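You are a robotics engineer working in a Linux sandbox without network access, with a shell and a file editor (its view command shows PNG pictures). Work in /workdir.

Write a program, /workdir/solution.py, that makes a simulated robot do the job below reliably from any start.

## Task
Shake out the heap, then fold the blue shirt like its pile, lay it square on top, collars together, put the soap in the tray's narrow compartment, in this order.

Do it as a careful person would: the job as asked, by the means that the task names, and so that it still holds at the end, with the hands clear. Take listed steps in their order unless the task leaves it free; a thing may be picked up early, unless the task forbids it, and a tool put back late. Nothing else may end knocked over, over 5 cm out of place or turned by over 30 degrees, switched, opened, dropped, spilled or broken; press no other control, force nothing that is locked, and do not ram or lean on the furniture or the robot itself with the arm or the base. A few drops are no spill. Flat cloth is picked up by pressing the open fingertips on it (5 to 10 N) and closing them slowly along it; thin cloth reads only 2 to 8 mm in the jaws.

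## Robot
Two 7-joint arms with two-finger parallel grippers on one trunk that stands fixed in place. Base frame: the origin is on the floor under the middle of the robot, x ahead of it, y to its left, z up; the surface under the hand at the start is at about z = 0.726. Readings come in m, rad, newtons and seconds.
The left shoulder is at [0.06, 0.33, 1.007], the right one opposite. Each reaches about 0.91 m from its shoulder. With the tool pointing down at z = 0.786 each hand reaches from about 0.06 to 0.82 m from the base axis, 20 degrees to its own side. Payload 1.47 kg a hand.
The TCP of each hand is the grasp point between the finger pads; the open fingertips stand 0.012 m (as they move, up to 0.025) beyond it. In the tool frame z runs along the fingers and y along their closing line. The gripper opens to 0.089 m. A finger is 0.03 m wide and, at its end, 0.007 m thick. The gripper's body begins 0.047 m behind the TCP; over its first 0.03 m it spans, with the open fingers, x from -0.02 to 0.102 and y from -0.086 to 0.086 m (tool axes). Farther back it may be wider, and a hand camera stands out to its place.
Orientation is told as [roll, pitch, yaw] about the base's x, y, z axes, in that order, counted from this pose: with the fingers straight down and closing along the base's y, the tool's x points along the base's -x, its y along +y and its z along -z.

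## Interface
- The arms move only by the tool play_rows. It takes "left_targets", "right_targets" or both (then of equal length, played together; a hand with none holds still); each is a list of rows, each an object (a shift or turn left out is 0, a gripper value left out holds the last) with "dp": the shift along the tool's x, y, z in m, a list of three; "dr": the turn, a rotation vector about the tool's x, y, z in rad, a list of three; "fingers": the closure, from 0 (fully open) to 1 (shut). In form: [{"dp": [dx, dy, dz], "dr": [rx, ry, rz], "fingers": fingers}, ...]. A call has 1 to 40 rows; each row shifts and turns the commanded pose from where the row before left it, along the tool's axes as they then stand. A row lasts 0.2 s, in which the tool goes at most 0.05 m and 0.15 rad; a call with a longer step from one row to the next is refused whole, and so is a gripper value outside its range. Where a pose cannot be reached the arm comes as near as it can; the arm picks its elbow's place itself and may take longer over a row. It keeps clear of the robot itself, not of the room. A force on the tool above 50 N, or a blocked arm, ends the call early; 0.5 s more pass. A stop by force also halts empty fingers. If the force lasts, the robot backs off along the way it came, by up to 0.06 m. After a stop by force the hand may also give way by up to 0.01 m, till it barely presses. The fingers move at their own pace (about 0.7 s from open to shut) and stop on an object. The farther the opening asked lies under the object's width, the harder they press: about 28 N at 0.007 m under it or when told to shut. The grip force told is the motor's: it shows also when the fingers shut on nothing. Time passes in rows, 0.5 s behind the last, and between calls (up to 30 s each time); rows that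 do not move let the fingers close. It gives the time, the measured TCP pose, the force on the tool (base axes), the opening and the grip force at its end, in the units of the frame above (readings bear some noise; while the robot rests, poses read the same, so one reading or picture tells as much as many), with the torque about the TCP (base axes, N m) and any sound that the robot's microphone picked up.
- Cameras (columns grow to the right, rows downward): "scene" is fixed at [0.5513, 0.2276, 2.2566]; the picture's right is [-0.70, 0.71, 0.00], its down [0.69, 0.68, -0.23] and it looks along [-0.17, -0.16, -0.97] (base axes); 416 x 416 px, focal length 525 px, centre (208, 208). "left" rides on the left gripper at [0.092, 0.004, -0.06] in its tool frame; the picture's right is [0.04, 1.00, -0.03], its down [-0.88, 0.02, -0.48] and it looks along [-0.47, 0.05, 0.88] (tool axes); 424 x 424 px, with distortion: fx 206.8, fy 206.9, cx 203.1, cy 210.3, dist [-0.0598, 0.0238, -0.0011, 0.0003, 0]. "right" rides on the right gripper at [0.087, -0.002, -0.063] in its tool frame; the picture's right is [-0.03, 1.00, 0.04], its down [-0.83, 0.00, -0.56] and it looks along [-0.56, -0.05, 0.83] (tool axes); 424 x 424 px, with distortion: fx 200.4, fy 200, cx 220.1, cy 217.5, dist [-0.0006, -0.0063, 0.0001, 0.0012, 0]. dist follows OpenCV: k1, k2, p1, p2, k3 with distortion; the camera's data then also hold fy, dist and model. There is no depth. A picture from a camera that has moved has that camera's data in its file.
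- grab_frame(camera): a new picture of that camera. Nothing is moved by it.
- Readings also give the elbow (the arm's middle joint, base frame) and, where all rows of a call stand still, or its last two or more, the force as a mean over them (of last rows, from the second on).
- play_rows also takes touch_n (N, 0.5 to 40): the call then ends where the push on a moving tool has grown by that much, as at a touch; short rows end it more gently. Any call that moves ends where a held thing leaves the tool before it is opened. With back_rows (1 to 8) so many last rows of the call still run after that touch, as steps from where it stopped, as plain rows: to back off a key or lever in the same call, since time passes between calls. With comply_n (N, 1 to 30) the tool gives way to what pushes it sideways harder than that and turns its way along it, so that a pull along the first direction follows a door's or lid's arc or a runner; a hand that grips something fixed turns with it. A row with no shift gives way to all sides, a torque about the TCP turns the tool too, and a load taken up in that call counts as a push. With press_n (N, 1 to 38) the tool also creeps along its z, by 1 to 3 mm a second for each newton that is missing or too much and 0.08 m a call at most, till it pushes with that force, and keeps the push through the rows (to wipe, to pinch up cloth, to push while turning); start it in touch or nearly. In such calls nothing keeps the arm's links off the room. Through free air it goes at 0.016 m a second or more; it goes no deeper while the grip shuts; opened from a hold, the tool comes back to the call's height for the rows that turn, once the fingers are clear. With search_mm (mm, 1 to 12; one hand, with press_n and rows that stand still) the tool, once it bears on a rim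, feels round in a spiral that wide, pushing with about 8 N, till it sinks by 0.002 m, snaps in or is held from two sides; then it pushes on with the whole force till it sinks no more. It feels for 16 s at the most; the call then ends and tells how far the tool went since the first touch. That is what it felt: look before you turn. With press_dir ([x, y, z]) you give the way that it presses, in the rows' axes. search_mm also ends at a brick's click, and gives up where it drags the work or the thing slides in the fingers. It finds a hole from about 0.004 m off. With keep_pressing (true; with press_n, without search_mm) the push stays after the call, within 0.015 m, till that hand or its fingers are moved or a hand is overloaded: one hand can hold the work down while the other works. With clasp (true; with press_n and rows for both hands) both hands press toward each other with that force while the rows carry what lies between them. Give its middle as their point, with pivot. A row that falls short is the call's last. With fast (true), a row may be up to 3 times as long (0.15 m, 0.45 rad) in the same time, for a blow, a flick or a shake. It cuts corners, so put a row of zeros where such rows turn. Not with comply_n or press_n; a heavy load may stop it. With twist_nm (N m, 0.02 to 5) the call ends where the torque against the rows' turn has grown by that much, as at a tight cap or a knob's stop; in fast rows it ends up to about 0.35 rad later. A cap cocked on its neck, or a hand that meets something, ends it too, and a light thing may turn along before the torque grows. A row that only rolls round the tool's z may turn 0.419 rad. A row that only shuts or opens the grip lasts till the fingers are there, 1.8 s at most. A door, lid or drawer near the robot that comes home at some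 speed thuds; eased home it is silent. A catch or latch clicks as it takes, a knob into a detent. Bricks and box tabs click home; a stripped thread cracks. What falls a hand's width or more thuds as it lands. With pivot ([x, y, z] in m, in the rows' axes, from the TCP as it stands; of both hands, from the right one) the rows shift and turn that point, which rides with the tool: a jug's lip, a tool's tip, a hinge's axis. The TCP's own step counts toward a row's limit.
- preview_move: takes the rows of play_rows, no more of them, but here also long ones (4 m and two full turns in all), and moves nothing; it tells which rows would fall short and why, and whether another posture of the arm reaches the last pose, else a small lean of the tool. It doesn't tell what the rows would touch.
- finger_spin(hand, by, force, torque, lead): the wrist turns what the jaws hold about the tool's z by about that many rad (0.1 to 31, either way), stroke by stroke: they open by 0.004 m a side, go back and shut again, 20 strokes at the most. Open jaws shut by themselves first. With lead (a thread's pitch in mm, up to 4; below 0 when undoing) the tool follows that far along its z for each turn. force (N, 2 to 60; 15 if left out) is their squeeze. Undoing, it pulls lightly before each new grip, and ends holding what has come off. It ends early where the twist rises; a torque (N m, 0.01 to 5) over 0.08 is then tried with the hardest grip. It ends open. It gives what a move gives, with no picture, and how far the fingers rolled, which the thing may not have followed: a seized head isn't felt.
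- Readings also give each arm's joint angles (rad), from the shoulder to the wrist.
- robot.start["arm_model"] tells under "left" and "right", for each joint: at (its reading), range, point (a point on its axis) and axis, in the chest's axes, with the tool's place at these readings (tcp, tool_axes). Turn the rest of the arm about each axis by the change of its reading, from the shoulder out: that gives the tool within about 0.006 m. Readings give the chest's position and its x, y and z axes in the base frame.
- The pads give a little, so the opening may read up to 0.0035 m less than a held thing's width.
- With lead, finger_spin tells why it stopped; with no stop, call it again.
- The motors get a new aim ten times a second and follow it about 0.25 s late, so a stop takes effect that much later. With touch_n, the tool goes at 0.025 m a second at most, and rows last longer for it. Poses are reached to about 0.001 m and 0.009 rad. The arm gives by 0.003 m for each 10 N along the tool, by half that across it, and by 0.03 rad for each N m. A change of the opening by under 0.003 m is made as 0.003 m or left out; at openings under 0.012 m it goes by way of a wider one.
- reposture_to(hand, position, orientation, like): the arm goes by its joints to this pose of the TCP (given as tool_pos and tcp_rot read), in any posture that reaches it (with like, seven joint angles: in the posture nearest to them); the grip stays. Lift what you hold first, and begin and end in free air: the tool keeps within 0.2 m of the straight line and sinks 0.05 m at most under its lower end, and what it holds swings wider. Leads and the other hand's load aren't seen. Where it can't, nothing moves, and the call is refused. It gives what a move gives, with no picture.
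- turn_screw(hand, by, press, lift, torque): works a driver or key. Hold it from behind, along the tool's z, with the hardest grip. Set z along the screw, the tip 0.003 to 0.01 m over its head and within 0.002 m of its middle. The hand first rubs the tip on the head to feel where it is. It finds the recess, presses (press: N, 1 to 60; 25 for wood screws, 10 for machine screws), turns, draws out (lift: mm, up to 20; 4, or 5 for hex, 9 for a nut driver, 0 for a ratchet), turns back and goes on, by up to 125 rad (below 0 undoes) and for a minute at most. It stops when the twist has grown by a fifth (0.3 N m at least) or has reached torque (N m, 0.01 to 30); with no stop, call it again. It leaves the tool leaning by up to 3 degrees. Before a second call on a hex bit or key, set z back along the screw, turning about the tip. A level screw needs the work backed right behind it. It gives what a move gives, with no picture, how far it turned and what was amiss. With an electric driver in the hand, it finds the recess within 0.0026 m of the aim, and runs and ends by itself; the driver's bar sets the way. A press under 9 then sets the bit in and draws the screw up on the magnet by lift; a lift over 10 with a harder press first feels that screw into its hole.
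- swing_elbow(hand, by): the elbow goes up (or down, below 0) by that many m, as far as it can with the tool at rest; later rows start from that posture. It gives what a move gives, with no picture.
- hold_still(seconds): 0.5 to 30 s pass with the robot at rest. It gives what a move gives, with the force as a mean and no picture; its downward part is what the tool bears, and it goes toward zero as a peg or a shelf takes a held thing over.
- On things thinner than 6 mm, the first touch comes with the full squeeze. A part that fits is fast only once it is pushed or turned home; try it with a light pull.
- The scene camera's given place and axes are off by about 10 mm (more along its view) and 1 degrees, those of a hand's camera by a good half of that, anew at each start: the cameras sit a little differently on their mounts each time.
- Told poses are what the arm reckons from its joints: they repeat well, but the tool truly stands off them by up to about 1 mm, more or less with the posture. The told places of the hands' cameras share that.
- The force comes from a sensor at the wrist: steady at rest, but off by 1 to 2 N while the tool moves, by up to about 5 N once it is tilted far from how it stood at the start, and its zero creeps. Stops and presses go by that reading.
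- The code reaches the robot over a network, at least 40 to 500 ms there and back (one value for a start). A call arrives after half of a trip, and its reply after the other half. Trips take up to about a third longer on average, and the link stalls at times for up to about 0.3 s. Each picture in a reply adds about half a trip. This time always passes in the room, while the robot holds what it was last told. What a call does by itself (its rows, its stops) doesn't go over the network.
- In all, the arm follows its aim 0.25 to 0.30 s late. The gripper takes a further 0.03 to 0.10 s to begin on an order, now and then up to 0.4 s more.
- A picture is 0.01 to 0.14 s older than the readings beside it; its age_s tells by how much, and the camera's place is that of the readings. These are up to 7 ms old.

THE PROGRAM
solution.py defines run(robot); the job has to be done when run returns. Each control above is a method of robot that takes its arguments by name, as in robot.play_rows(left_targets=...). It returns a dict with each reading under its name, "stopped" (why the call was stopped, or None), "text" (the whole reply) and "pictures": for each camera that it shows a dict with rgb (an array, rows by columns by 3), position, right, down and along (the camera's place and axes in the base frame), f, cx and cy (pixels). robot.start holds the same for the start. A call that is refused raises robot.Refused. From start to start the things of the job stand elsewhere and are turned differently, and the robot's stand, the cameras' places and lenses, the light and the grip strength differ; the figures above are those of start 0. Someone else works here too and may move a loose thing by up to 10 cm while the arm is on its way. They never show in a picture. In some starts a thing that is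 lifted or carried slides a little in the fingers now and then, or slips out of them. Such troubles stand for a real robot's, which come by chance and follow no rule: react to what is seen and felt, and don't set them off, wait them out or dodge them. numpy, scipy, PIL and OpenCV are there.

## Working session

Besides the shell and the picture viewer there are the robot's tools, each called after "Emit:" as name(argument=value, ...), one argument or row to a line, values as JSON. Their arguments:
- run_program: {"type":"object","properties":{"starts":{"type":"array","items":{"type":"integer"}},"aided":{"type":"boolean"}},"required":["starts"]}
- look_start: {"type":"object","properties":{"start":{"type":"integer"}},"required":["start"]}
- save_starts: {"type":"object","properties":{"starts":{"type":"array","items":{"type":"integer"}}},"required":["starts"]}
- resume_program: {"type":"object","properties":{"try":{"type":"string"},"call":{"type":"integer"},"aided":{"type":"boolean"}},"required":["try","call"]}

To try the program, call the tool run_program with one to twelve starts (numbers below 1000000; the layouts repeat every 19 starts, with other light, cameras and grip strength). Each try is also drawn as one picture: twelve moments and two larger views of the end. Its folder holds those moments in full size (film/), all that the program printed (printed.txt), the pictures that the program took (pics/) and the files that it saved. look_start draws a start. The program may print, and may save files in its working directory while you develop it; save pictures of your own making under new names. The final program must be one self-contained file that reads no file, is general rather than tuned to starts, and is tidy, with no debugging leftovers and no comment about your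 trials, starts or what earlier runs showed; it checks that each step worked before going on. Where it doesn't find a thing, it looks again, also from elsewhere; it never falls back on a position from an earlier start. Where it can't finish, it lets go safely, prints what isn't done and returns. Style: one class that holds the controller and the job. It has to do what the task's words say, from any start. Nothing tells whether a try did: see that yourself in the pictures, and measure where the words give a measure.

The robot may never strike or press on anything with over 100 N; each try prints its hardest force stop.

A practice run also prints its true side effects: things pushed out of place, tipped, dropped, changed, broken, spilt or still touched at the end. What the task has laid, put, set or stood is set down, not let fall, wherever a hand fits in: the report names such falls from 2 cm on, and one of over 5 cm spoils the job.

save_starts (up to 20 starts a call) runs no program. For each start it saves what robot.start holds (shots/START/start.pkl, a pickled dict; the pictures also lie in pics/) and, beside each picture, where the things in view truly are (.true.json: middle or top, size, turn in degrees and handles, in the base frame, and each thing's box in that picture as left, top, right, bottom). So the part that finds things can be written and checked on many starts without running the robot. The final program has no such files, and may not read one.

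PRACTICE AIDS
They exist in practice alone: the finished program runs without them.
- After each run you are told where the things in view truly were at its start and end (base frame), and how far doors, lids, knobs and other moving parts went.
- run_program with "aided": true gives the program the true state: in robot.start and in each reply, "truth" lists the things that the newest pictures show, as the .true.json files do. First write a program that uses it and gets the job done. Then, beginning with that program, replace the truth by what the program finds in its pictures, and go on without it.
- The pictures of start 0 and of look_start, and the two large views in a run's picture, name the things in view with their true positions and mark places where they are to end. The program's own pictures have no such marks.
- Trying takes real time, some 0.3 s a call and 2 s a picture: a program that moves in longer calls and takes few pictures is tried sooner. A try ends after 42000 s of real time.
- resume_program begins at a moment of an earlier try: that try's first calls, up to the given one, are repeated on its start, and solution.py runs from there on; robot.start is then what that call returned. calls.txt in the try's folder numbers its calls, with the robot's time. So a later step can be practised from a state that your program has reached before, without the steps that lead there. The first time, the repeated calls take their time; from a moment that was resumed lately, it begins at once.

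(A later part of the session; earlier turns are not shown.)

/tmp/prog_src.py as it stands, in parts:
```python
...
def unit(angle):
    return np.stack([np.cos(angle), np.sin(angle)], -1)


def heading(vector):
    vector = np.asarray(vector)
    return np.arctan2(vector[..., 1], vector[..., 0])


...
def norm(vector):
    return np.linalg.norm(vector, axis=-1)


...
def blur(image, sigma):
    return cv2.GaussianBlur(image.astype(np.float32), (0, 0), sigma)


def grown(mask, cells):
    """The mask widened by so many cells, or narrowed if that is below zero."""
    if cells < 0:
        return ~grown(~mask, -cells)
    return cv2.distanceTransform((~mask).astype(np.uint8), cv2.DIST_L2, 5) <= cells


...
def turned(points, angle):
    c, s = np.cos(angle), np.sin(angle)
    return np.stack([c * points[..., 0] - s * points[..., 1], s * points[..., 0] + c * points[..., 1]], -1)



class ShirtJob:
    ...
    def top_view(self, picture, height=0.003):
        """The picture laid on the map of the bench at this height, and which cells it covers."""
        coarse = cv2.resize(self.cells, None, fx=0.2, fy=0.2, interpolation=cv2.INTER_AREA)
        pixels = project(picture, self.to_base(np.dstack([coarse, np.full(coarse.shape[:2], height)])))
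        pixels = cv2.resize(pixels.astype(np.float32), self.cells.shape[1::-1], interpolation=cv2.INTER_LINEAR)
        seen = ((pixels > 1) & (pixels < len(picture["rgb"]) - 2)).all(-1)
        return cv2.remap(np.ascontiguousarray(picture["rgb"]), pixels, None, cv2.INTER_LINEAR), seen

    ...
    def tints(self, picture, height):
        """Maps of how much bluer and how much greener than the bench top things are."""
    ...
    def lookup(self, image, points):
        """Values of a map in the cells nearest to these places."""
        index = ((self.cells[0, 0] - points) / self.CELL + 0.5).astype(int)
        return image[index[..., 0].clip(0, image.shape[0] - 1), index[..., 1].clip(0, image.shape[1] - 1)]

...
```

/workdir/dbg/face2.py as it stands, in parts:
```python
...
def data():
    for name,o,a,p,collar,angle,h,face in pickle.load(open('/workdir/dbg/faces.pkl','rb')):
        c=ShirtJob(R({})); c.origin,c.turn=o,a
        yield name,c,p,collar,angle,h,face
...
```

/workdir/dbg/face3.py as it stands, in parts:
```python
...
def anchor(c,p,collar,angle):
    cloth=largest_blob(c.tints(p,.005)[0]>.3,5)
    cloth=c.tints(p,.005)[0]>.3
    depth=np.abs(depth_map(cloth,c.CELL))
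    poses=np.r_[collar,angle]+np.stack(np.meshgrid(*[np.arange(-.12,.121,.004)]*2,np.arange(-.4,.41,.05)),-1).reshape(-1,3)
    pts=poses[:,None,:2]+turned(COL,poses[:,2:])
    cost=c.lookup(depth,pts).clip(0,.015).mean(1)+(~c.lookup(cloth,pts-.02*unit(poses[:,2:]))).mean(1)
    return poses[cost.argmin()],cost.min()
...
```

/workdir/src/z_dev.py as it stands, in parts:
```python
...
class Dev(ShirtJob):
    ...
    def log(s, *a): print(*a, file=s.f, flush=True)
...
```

View /workdir/dbg/t.png

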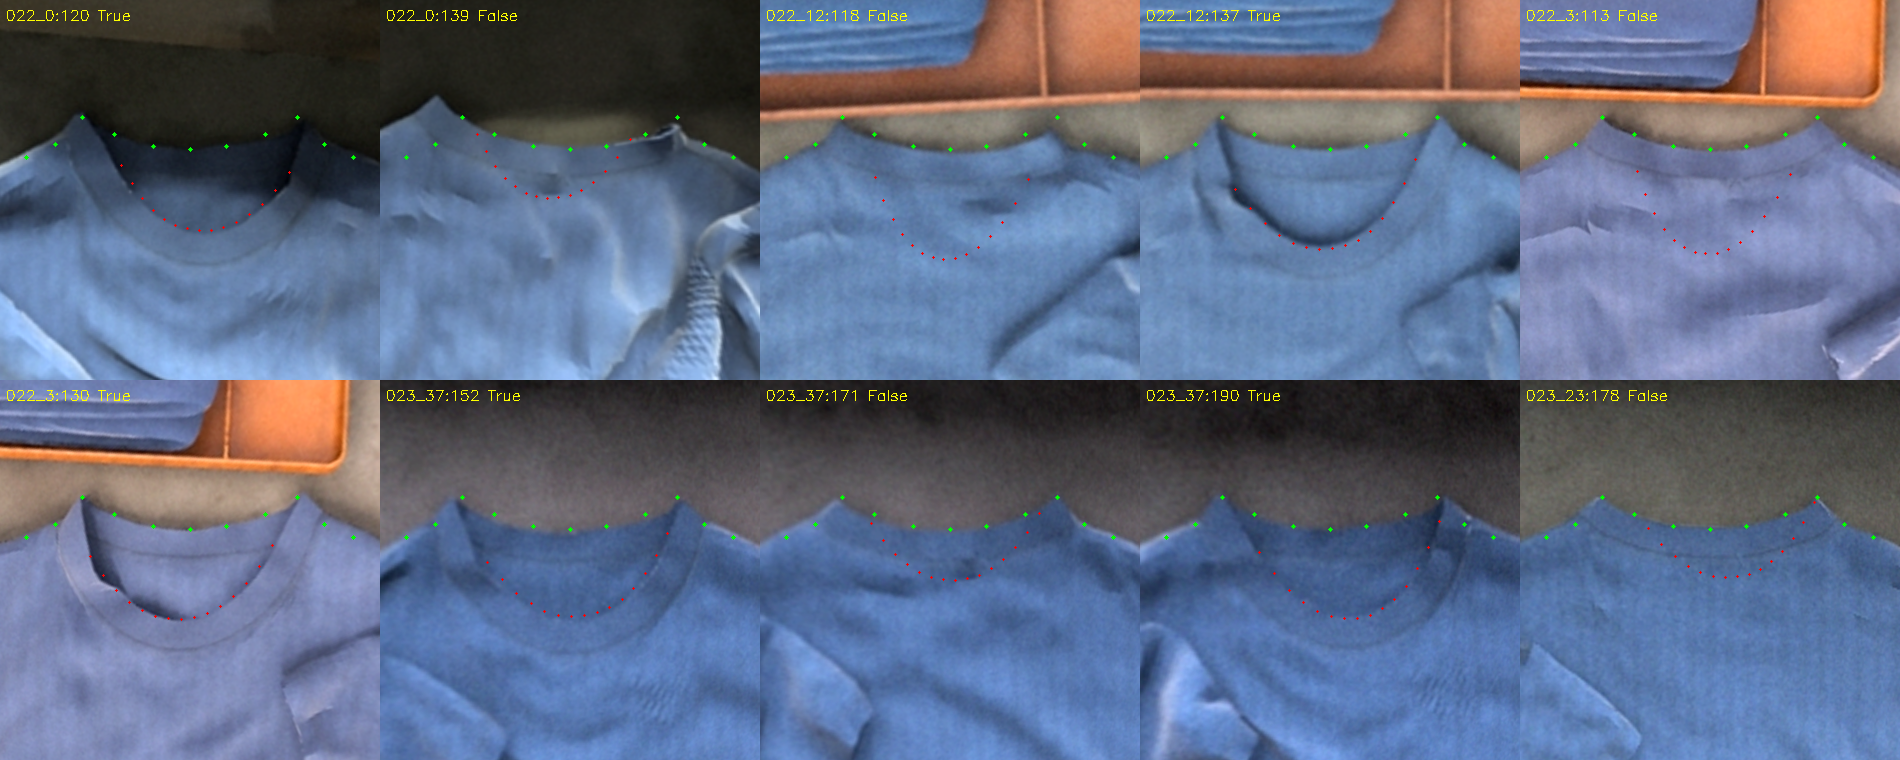

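```bash
cd /workdir/dbg; cat > face4.py <<'E'
from face3 import *
def sc(c,p,poses,seam,floor,flex,w,sig,search=.008,h=.005):
    view,_=c.top_view(p,h); cloth=grown(c.tints(p,h)[0]>.25,-3)
    slope=np.stack(np.gradient(-blur(np.log(view.sum(-1)+10.),.8)),-1)*cloth[...,None]
    slope-=blur(slope,sig); slope/=np.hypot(norm(slope),floor)[...,None]
    t=np.linspace(-.85,.85,30); shifts=np.stack(np.meshgrid(*[np.arange(-search,search+.001,.002)]*2),-1).reshape(-1,1,2); res=[]
    for q in poses:
      best=0
      for depth,width,skew in product((.072,.079,.086),(.068,.074,.08),(-.1,0,.1)):
        arc=q[:2]+turned(np.stack([depth*(abs(t)**2.3-1),width*t],-1),q[2]+skew); out=unit(heading(np.gradient(arc,axis=0))+np.pi/2)
        g=lambda d:(c.lookup(slope,arc+d*out+shifts)*out).sum(-1)**3
        e=lambda d:g(d)*(1-2*w)+w*(g(d+seam+.0027)-g(d+seam-.0027))
        s=np.max([e(d).reshape(-1,5,6).mean(2) for d in (-.002,0,.002)],0).mean(1) if flex else e(0).mean(1)
        best=max(best,s.max())
      res.append(best)
    return res
D=[(c,p,anchor(c,p,collar,angle)[0],face) for name,c,p,collar,angle,h,face in data()]
def one(key):
    rng=np.random.default_rng(0); P=[];B=[];N=[]
    for c,p,q,face in D:
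        rc=np.c_[q[:2]+turned(np.c_[-rng.uniform(.06,.16,16),rng.uniform(-.1,.1,16)],q[2]),q[2]+rng.uniform(-.3,.3,16)]
        r=sc(c,p,np.vstack([q,rc]),*key); (P if face else B).append(r[0]); N+=r[1:]
    return f'{key} {np.array(P)} {np.array(B)} {np.percentile(N,[50,90,100])} z={(min(P)-np.mean(N))/np.std(N):.1f}'
if __name__=='__main__':
    from multiprocessing import Pool
    for r in Pool(os.cpu_count()).map(one,[(s,f,fl,w,sg) for s in (.019,.0205,.022) for f in (.006,) for fl in (0,1) for w in (.2,.28) for sg in (2.,3.5)]): print(r)
E
time python3 face4.py
```

```text
(0.019, 0.006, 0, 0.2, 2.0) [0.72  0.626 0.645 0.485 0.447] [0.142 0.151 0.128 0.11  0.138] [0.139 0.21  0.339] z=6.3
(0.019, 0.006, 0, 0.2, 3.5) [0.766 0.709 0.724 0.552 0.539] [0.162 0.208 0.191 0.103 0.15 ] [0.176 0.262 0.508] z=5.6
(0.019, 0.006, 0, 0.28, 2.0) [0.67  0.56  0.603 0.499 0.475] [0.113 0.154 0.107 0.102 0.12 ] [0.124 0.188 0.343] z=7.9
(0.019, 0.006, 0, 0.28, 3.5) [0.723 0.652 0.67  0.57  0.558] [0.128 0.178 0.153 0.095 0.133] [0.157 0.225 0.479] z=7.0
(0.019, 0.006, 1, 0.2, 2.0) [0.748 0.673 0.705 0.552 0.527] [0.171 0.18  0.167 0.143 0.176] [0.176 0.264 0.368] z=6.3
(0.019, 0.006, 1, 0.2, 3.5) [0.789 0.742 0.772 0.604 0.583] [0.215 0.253 0.225 0.166 0.191] [0.216 0.313 0.529] z=5.3
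(0.019, 0.006, 1, 0.28, 2.0) [0.714 0.596 0.655 0.536 0.543] [0.151 0.188 0.153 0.14  0.168] [0.16  0.228 0.385] z=7.6
(0.019, 0.006, 1, 0.28, 3.5) [0.753 0.675 0.724 0.596 0.591] [0.182 0.253 0.195 0.135 0.177] [0.196 0.274 0.499] z=6.4
(0.0205, 0.006, 0, 0.2, 2.0) [0.752 0.673 0.672 0.614 0.561] [0.166 0.166 0.135 0.104 0.154] [0.138 0.209 0.359] z=8.5
(0.0205, 0.006, 0, 0.2, 3.5) [0.773 0.713 0.734 0.643 0.603] [0.19  0.228 0.187 0.104 0.16 ] [0.177 0.258 0.486] z=6.8
(0.0205, 0.006, 0, 0.28, 2.0) [0.715 0.607 0.616 0.604 0.569] [0.146 0.154 0.116 0.119 0.149] [0.124 0.184 0.355] z=10.3
(0.0205, 0.006, 0, 0.28, 3.5) [0.733 0.659 0.683 0.635 0.606] [0.161 0.209 0.148 0.12  0.159] [0.158 0.219 0.448] z=8.3
(0.0205, 0.006, 1, 0.2, 2.0) [0.802 0.712 0.739 0.667 0.58 ] [0.18  0.175 0.157 0.147 0.181] [0.174 0.264 0.395] z=7.2
(0.0205, 0.006, 1, 0.2, 3.5) [0.82  0.771 0.792 0.701 0.629] [0.224 0.25  0.22  0.174 0.202] [0.218 0.307 0.507] z=6.3
(0.0205, 0.006, 1, 0.28, 2.0) [0.78  0.659 0.698 0.667 0.585] [0.153 0.186 0.144 0.134 0.171] [0.153 0.223 0.391] z=8.9
(0.0205, 0.006, 1, 0.28, 3.5) [0.795 0.713 0.757 0.7   0.631] [0.193 0.25  0.188 0.146 0.2  ] [0.194 0.267 0.478] z=7.6
(0.022, 0.006, 0, 0.2, 2.0) [0.741 0.677 0.599 0.626 0.518] [0.155 0.141 0.136 0.107 0.145] [0.139 0.207 0.367] z=7.6
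(0.022, 0.006, 0, 0.2, 3.5) [0.76  0.719 0.633 0.63  0.555] [0.184 0.21  0.176 0.108 0.169] [0.178 0.25  0.451] z=6.2
(0.022, 0.006, 0, 0.28, 2.0) [0.725 0.619 0.561 0.623 0.511] [0.13  0.162 0.113 0.099 0.142] [0.124 0.184 0.358] z=8.9
(0.022, 0.006, 0, 0.28, 3.5) [0.739 0.675 0.614 0.624 0.539] [0.152 0.198 0.143 0.091 0.154] [0.154 0.219 0.423] z=7.2
(0.022, 0.006, 1, 0.2, 2.0) [0.766 0.72  0.655 0.689 0.603] [0.177 0.185 0.157 0.142 0.195] [0.176 0.259 0.391] z=7.7
(0.022, 0.006, 1, 0.2, 3.5) [0.776 0.759 0.708 0.7   0.622] [0.216 0.227 0.197 0.175 0.214] [0.219 0.305 0.501] z=6.2
(0.022, 0.006, 1, 0.28, 2.0) [0.731 0.663 0.612 0.687 0.603] [0.16  0.191 0.14  0.133 0.174] [0.16  0.227 0.379] z=9.7
(0.022, 0.006, 1, 0.28, 3.5) [0.752 0.705 0.649 0.696 0.621] [0.181 0.226 0.165 0.148 0.202] [0.194 0.262 0.466] z=7.7
real	2m26.394s
user	3m33.192s
sys	0m0.435s
```

```bash
cd /workdir; for r in 023_23 023_25 022_0 022_3 022_12; do echo == $r; ./lg $r 66 100 | grep -E "pinch|LET|locate" | cut -c1-170; done; python3 - <<'E'
import cv2,glob,numpy as np
ims=[]
for d in sorted(glob.glob('runs/02[23]_*')):
    for f in sorted(glob.glob(d+'/v*.png'))[:2 if '023' in d else 1]:
        im=cv2.resize(cv2.imread(f)[100:330,160:420],None,fx=2.4,fy=2.4,interpolation=cv2.INTER_CUBIC); cv2.putText(im,f[5:],(5,20),0,.6,(0,255,255),1); ims.append(im)
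cv2.imwrite('dbg/t.png',np.vstack([np.hstack(ims[i:i+3]) for i in (0,3,6)]))
E
```

```text
== 023_23
[71] pic left spread_shirt/locate_shirt .13
[74] hoist/pinch 13s t=131.8 r:[.325 .052 .011] w=45.2 [-.8 -.4 5.8]
[75] hoist/pinch 43s t=134.3 r:[.324 .051 .036] w=.0 [.4 .2 -.7]
LET GO the shirt is not in the jaws
[80] pic left spread_shirt/locate_shirt .13
[83] hoist/pinch 11s t=151.9 r:[.323 .045 .012] w=45.6 [. .1 5.7]
[84] hoist/pinch 40s t=154.6 r:[.321 .044 .037] w=1.6 [.2 -. -.5]
[90] trail/pinch 36s t=168.2 l:[.298 .23 .004] w=44.8 [-.2 . .]
[91] trail/pinch 23s t=169.2 l:[.298 .23 .001] w=45.2 [.4 -.6 2.3]
[92] trail/pinch 27s t=170.2 l:[.298 .229 .] w=45.2 [-1.7 .2 6.1]
[93] trail/pinch 59s t=173.8 l:[.298 .23 .026] w=3.6 [-. -.1 -.1]
== 023_25
[71] pic left spread_shirt/locate_shirt .12
[74] hoist/pinch 14s t=117.8 r:[.354 -.022 .013] w=46.0 [-.4 .3 8.4]
[75] hoist/pinch 31s t=120.0 r:[.353 -.023 .037] w=.8 [.1 .1 .6]
LET GO the shirt is not in the jaws
[80] pic left spread_shirt/locate_shirt .12
[83] hoist/pinch 11s t=133.8 l:[.315 .178 .007] w=45.2 [.5 .1 2.1]
[84] hoist/pinch 16s t=134.7 l:[.315 .177 .006] w=45.2 [-.4 -.4 5.3]
[85] hoist/pinch 54s t=137.9 l:[.314 .178 .033] w=4.4 [.4 -.3 .2]
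[91] trail/pinch 21s t=150.0 r:[.228 .043 .003] w=44.8 [.3 .3 1.1]
[92] trail/pinch 12s t=150.9 r:[.228 .044 .002] w=44.8 [-.8 -1. 5.2]
[93] trail/pinch 46s t=153.7 r:[.228 .043 .029] w=5.6 [.5 .8 -.3]
== 022_0
[74] trail/pinch 18s t=122.6 l:[.321 .174 .006] w=45.6 [.1 .2 1.1]
[75] trail/pinch 13s t=123.5 l:[.322 .174 .004] w=45.6 [-.2 .3 3.6]
[76] trail/pinch 110s t=130.5 l:[.321 .174 .032] w=5.1 [.3 -.2 .7]
[82] trail/pinch 13s t=141.3 r:[.267 -.022 .004] w=45.6 [-.1 . .7]
[83] trail/pinch 8s t=142.2 r:[.267 -.022 .002] w=45.6 [-1.5 -.7 4.8]
[84] trail/pinch 38s t=145.7 r:[.266 -.023 .029] w=4.3 [-.2 .5 .1]
[99] spread_shirt/pinch 23s t=177.0 l:[.432 .181 .003] w=44.9 [.1 -.3 1.3] r:[.041 -.218 .011] w=49.9 [-5. -15.1 25.8]
[100] spread_shirt/pinch 10s t=177.8 l:[.433 .181 .003] w=44.9 [-.7 .1 3.7] r:[.041 -.217 .012] w=49.5 [-5.2 -13.1 23.9]
== 022_3
[74] trail/pinch 18s t=114.4 r:[.228 -.039 .006] w=45.4 [-.1 -.3 .4]
[75] trail/pinch 11s t=115.2 r:[.228 -.039 .003] w=45.7 [-.4 -1.2 2.4]
[76] trail/pinch 11s t=116.0 r:[.228 -.038 .002] w=46.1 [-2. -1. 6.3]
[77] trail/pinch 54s t=119.0 r:[.227 -.04 .028] w=4.7 [-.2 -.2 .1]
[83] trail/pinch 15s t=130.5 l:[.215 .178 .004] w=44.6 [-.3 .2 1.9]
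[84] trail/pinch 11s t=131.3 l:[.215 .178 .003] w=44.6 [-1.2 1.1 4.7]
[85] trail/pinch 47s t=134.7 l:[.214 .177 .031] w=5.0 [. . -.3]
[100] spread_shirt/pinch 8s t=163.3 l:[.029 .522 .004] w=46.1 [-1. -1.2 7.1] r:[.432 .152 .004] w=45.4 [.2 .3 1.4]
== 022_12
[76] trail/pinch 14s t=128.6 r:[.182 -.048 .004] w=45.3 [.5 -.7 .4]
[77] trail/pinch 8s t=129.5 r:[.183 -.048 .002] w=45.6 [-.6 -1.2 3.]
[78] trail/pinch 9s t=130.4 r:[.183 -.047 .002] w=45.9 [-1.8 -1.5 5.5]
[79] trail/pinch 37s t=133.1 r:[.181 -.049 .028] w=4.0 [. -.2 -.3]
[85] trail/pinch 27s t=148.0 l:[.21 .16 .003] w=45.3 [-.3 -.1 1.4]
[86] trail/pinch 10s t=148.9 l:[.211 .16 .002] w=45.3 [-1.5 -. 4.4]
[87] trail/pinch 87s t=155.9 l:[.21 .16 .03] w=4.0 [.1 -.6 .]
```

View /workdir/dbg/t.png

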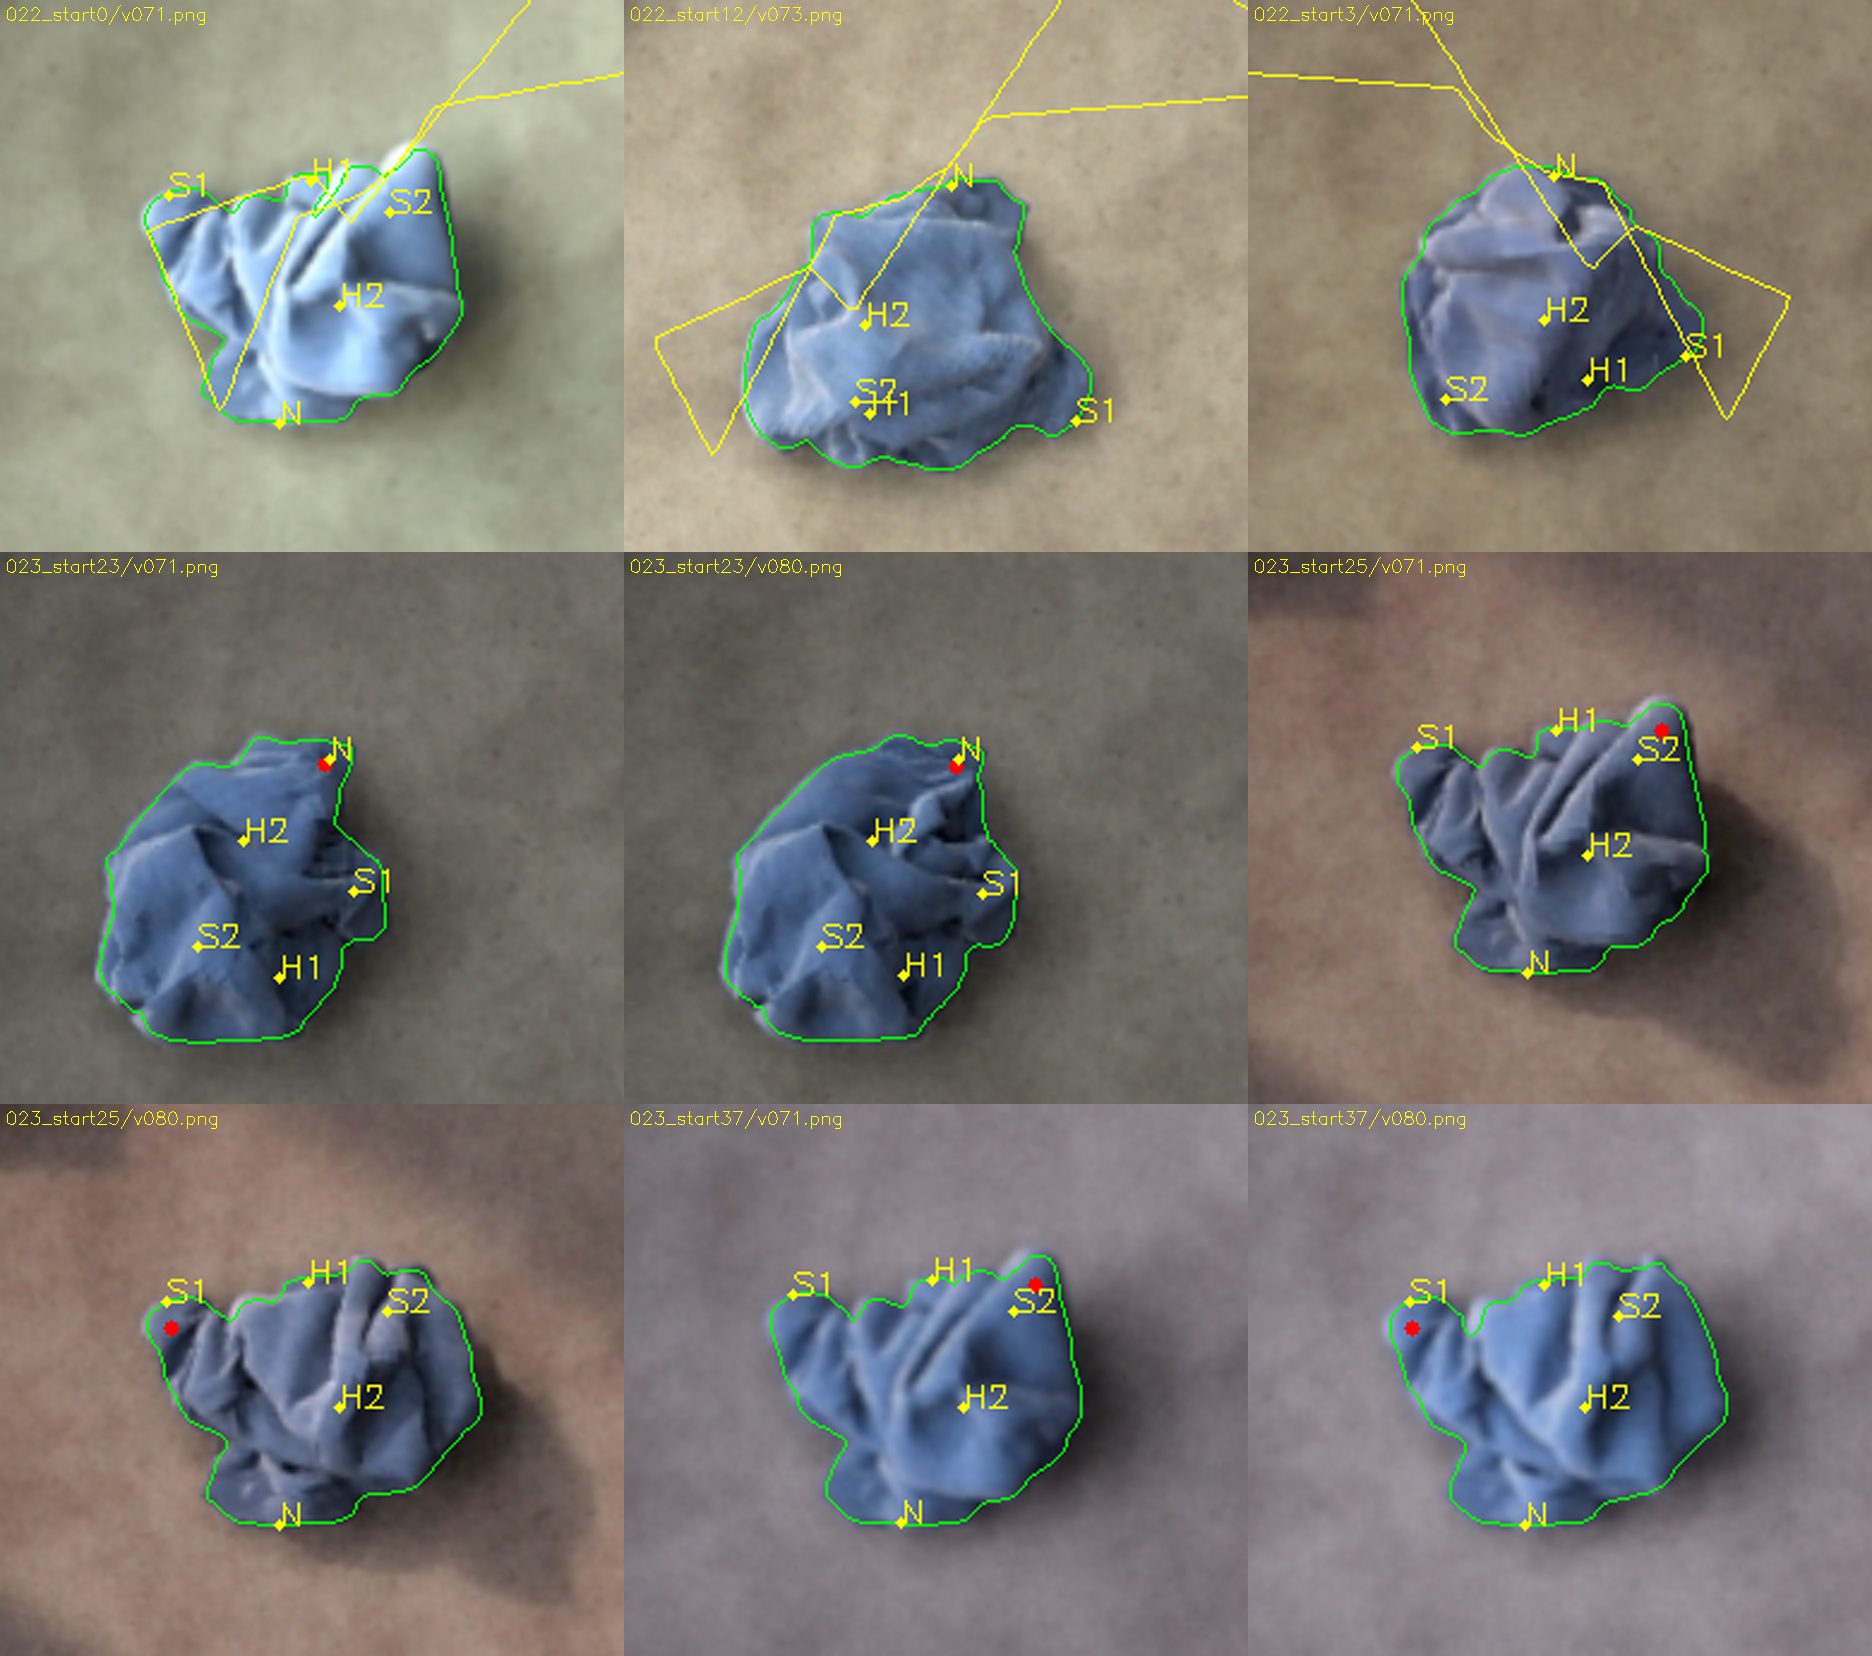

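```bash
cd /workdir; for r in 023_25 023_23; do echo == $r; ./lg $r 94 200 | grep -E "pinch|LET|locate|FIT|best|/lay " | cut -c1-170; done; python3 - <<'E'
import cv2,glob,numpy as np
ims=[]
for d in ['runs/023_start25','runs/023_start23','runs/023_start37']:
    for f in sorted(glob.glob(d+'/v*.png'))[2:6]:
        im=cv2.imread(f)[40:,30:500].copy(); cv2.putText(im,f[5:],(5,20),0,.5,(0,255,255),1); ims.append(im)
while len(ims)%4: ims.append(ims[0]*0)
cv2.imwrite('dbg/t.png',np.vstack([np.hstack(ims[i:i+4]) for i in range(0,len(ims),4)]))
E
```

```text
== 023_25
[99] lay_towards/lay 73s t=167.7 l:[.031 .514 .021] w=4.4 [.4 -1.6 .2] r:[.031 -.148 .023] w=5.6 [.4 2.3 .4]
[103] pic left spread_shirt/locate_shirt .63
FIT [-.158 -.048 .779] -.008 .24
 best_grips ({'left': ([.408, .19]), 'right': ([.034, -.128])}, (.5398967020049438), (.09635126106756865))
[106] spread_shirt/pinch 9s t=184.1 l:[.408 .19 .001] w=45.2 [-.5 -.5 2.6] r:[.035 -.127 .002] w=45.2 [-.1 -.3 2.6]
[107] spread_shirt/pinch 10s t=185.0 l:[.409 .19 .001] w=45.2 [-.9 .1 3.4] r:[.035 -.127 .001] w=45.2 [-.3 -.9 5.9]
[108] spread_shirt/pinch 122s t=193.2 l:[.408 .19 .028] w=3.6 [-.5 -.5 -.3] r:[.035 -.128 .029] w=7.2 [1. 1.3 .]
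[112] lay_towards/lay 65s t=203.2 l:[.03 .347 .023] w=3.6 [1. -4.6 .] r:[.038 -.148 .023] w=6.8 [.3 4.9 .6]
[116] pic left spread_shirt/locate_shirt .63
FIT [.058 -.177 1.289] .002 .57
[119] hoist/pinch 5s t=216.8 l:[.528 .214 .012] w=45.2 [.3 -.1 -.3]
[120] hoist/pinch 6s t=217.6 l:[.528 .214 .008] w=45.2 [.2 -.3 .1]
[121] hoist/pinch 7s t=218.5 l:[.528 .214 .006] w=45.2 [-.1 -.6 2.5]
[122] hoist/pinch 7s t=219.3 l:[.529 .214 .006] w=45.2 [-1.5 -.1 4.9]
[123] hoist/pinch 103s t=227.4 l:[.528 .215 .03] w=4.4 [-.2 -. -.1]
[129] trail/pinch 45s t=241.6 r:[.185 -.063 .003] w=44.8 [.3 .4 .1]
[130] trail/pinch 15s t=242.4 r:[.186 -.062 .] w=44.8 [.4 .9 1.4]
[131] trail/pinch 17s t=243.3 r:[.186 -.062 -.] w=45.2 [-1.3 -1.2 6.2]
[132] trail/pinch 63s t=246.4 r:[.185 -.063 .026] w=4.4 [.1 .5 -.1]
[139] lay_towards/lay 95s t=260.4 l:[.03 .522 .022] w=2.4 [.6 -.8 -.1] r:[.032 -.2 .021] w=4.4 [.6 1.4 -.4]
[143] pic left spread_shirt/locate_shirt .64
FIT [-.129 -.086 .789] .026 .26
 best_grips ({'left': ([.438, .16]), 'right': ([.05 , -.194])}, (.5400005109206145), (.09913886118251027))
[146] spread_shirt/pinch 15s t=277.4 l:[.438 .16 .002] w=45.2 [1. .1 2.1] r:[.049 -.193 .001] w=45.2 [.3 .5 .5]
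[147] spread_shirt/pinch 15s t=278.2 l:[.439 .16 .002] w=45.6 [-1.1 .3 3.7] r:[.049 -.193 -.] w=45.6 [-1.9 -.1 6.1]
[148] spread_shirt/pinch 71s t=281.5 l:[.439 .16 .03] w=3.6 [-.6 -.2 .4] r:[.049 -.194 .027] w=6.8 [.8 1.2 -.4]
[152] lay_towards/lay 100s t=291.6 l:[.031 .349 .02] w=3.6 [.9 -1.9 .5] r:[.035 -.145 .021] w=6.8 [.6 2.3 .4]
[156] pic left spread_shirt/locate_shirt .69
FIT [.129 -.157 1.414] .008 .51
== 023_23
[100] lay_towards/lay 48s t=189.3 l:[.032 .52 .022] w=3.6 [. -1.3 -.4] r:[.033 -.202 .023] w=1.6 [.9 .8 .1]
[104] pic left spread_shirt/locate_shirt .42
FIT [.014 .515 4.705] .010 .73
[107] hoist/pinch 12s t=205.4 l:[.293 .095 .005] w=45.6 [-.2 .3 .]
[108] hoist/pinch 11s t=206.4 l:[.292 .096 .001] w=45.6 [-. -.2 .6]
[109] hoist/pinch 11s t=207.4 l:[.292 .095 .] w=45.6 [-1.4 1.1 4.9]
[110] hoist/pinch 71s t=214.4 l:[.292 .095 .028] w=4.0 [-. -.1 .]
[116] trail/pinch 13s t=226.6 r:[.158 .028 .004] w=44.8 [.1 -.4 .9]
[117] trail/pinch 9s t=227.6 r:[.159 .029 .002] w=45.2 [-1.4 -1.5 5.1]
[118] trail/pinch 42s t=231.8 r:[.158 .028 .029] w=4.4 [.3 -.3 -.8]
[126] lay_towards/lay 62s t=248.3 l:[.026 .519 .023] w=4.0 [.4 -2.2 -.3] r:[.033 -.2 .022] w=4.4 [.8 1.5 -.2]
[130] pic left spread_shirt/locate_shirt .57
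FIT [-.223 -.08 .629] .010 .31
 best_grips ({'left': ([.368, .074]), 'right': ([.08 , -.214])}, (.5398967020049438), (.10267685242313086))
[133] spread_shirt/pinch 18s t=263.6 l:[.367 .074 .004] w=44.8 [-.3 .2 .1] r:[.08 -.215 .002] w=45.6 [.1 -.4 1.]
[134] spread_shirt/pinch 35s t=265.1 l:[.368 .074 .002] w=44.8 [-1.5 .7 3.2] r:[.081 -.214 .001] w=45.6 [-1.8 -.5 6.1]
[135] spread_shirt/pinch 94s t=268.9 l:[.367 .074 .03] w=3.6 [-.4 .3 .3] r:[.08 -.214 .027] w=4.8 [-. -.2 -.8]
[139] lay_towards/lay 95s t=279.4 l:[.033 .404 .022] w=3.2 [-.2 -1.9 -.4] r:[.031 -.148 .023] w=4.8 [.4 2.2 -.6]
[143] pic left spread_shirt/locate_shirt .84
FIT [.202 -.164 1.593] -.008 .24
 best_grips ({'left': ([.414, .408]), 'right': ([.416, -.136])}, (.5374884578350875), (.03624642370680288))
[148] spread_shirt/pinch 25s t=299.9 l:[.414 .408 .001] w=45.2 [-.4 .3 .1] r:[.417 -.134 .004] w=45.2 [.1 -.5 -.9]
[149] spread_shirt/pinch 18s t=300.9 l:[.415 .408 .] w=45.2 [-1.8 .5 4.] r:[.417 -.134 .003] w=45.6 [-.9 -1. 2.7]
[150] spread_shirt/pinch 20s t=301.9 l:[.415 .408 .] w=45.2 [-1.3 -.1 5.6] r:[.418 -.134 .003] w=45.6 [-1.8 -.7 4.7]
[151] spread_shirt/pinch 186s t=309.9 l:[.414 .408 .024] w=4.0 [-.6 . -.1] r:[.416 -.134 .026] w=4.4 [.3 -.1 -1.4]
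[157] lay_towards/lay 92s t=323.2 l:[.031 .423 .022] w=4.0 [.2 -1.7 -.1] r:[.036 -.143 .022] w=4.4 [.2 .9 -1.]
[161] pic left spread_shirt/locate_shirt .81
FIT [.182 -.169 1.568] .002 .27
```

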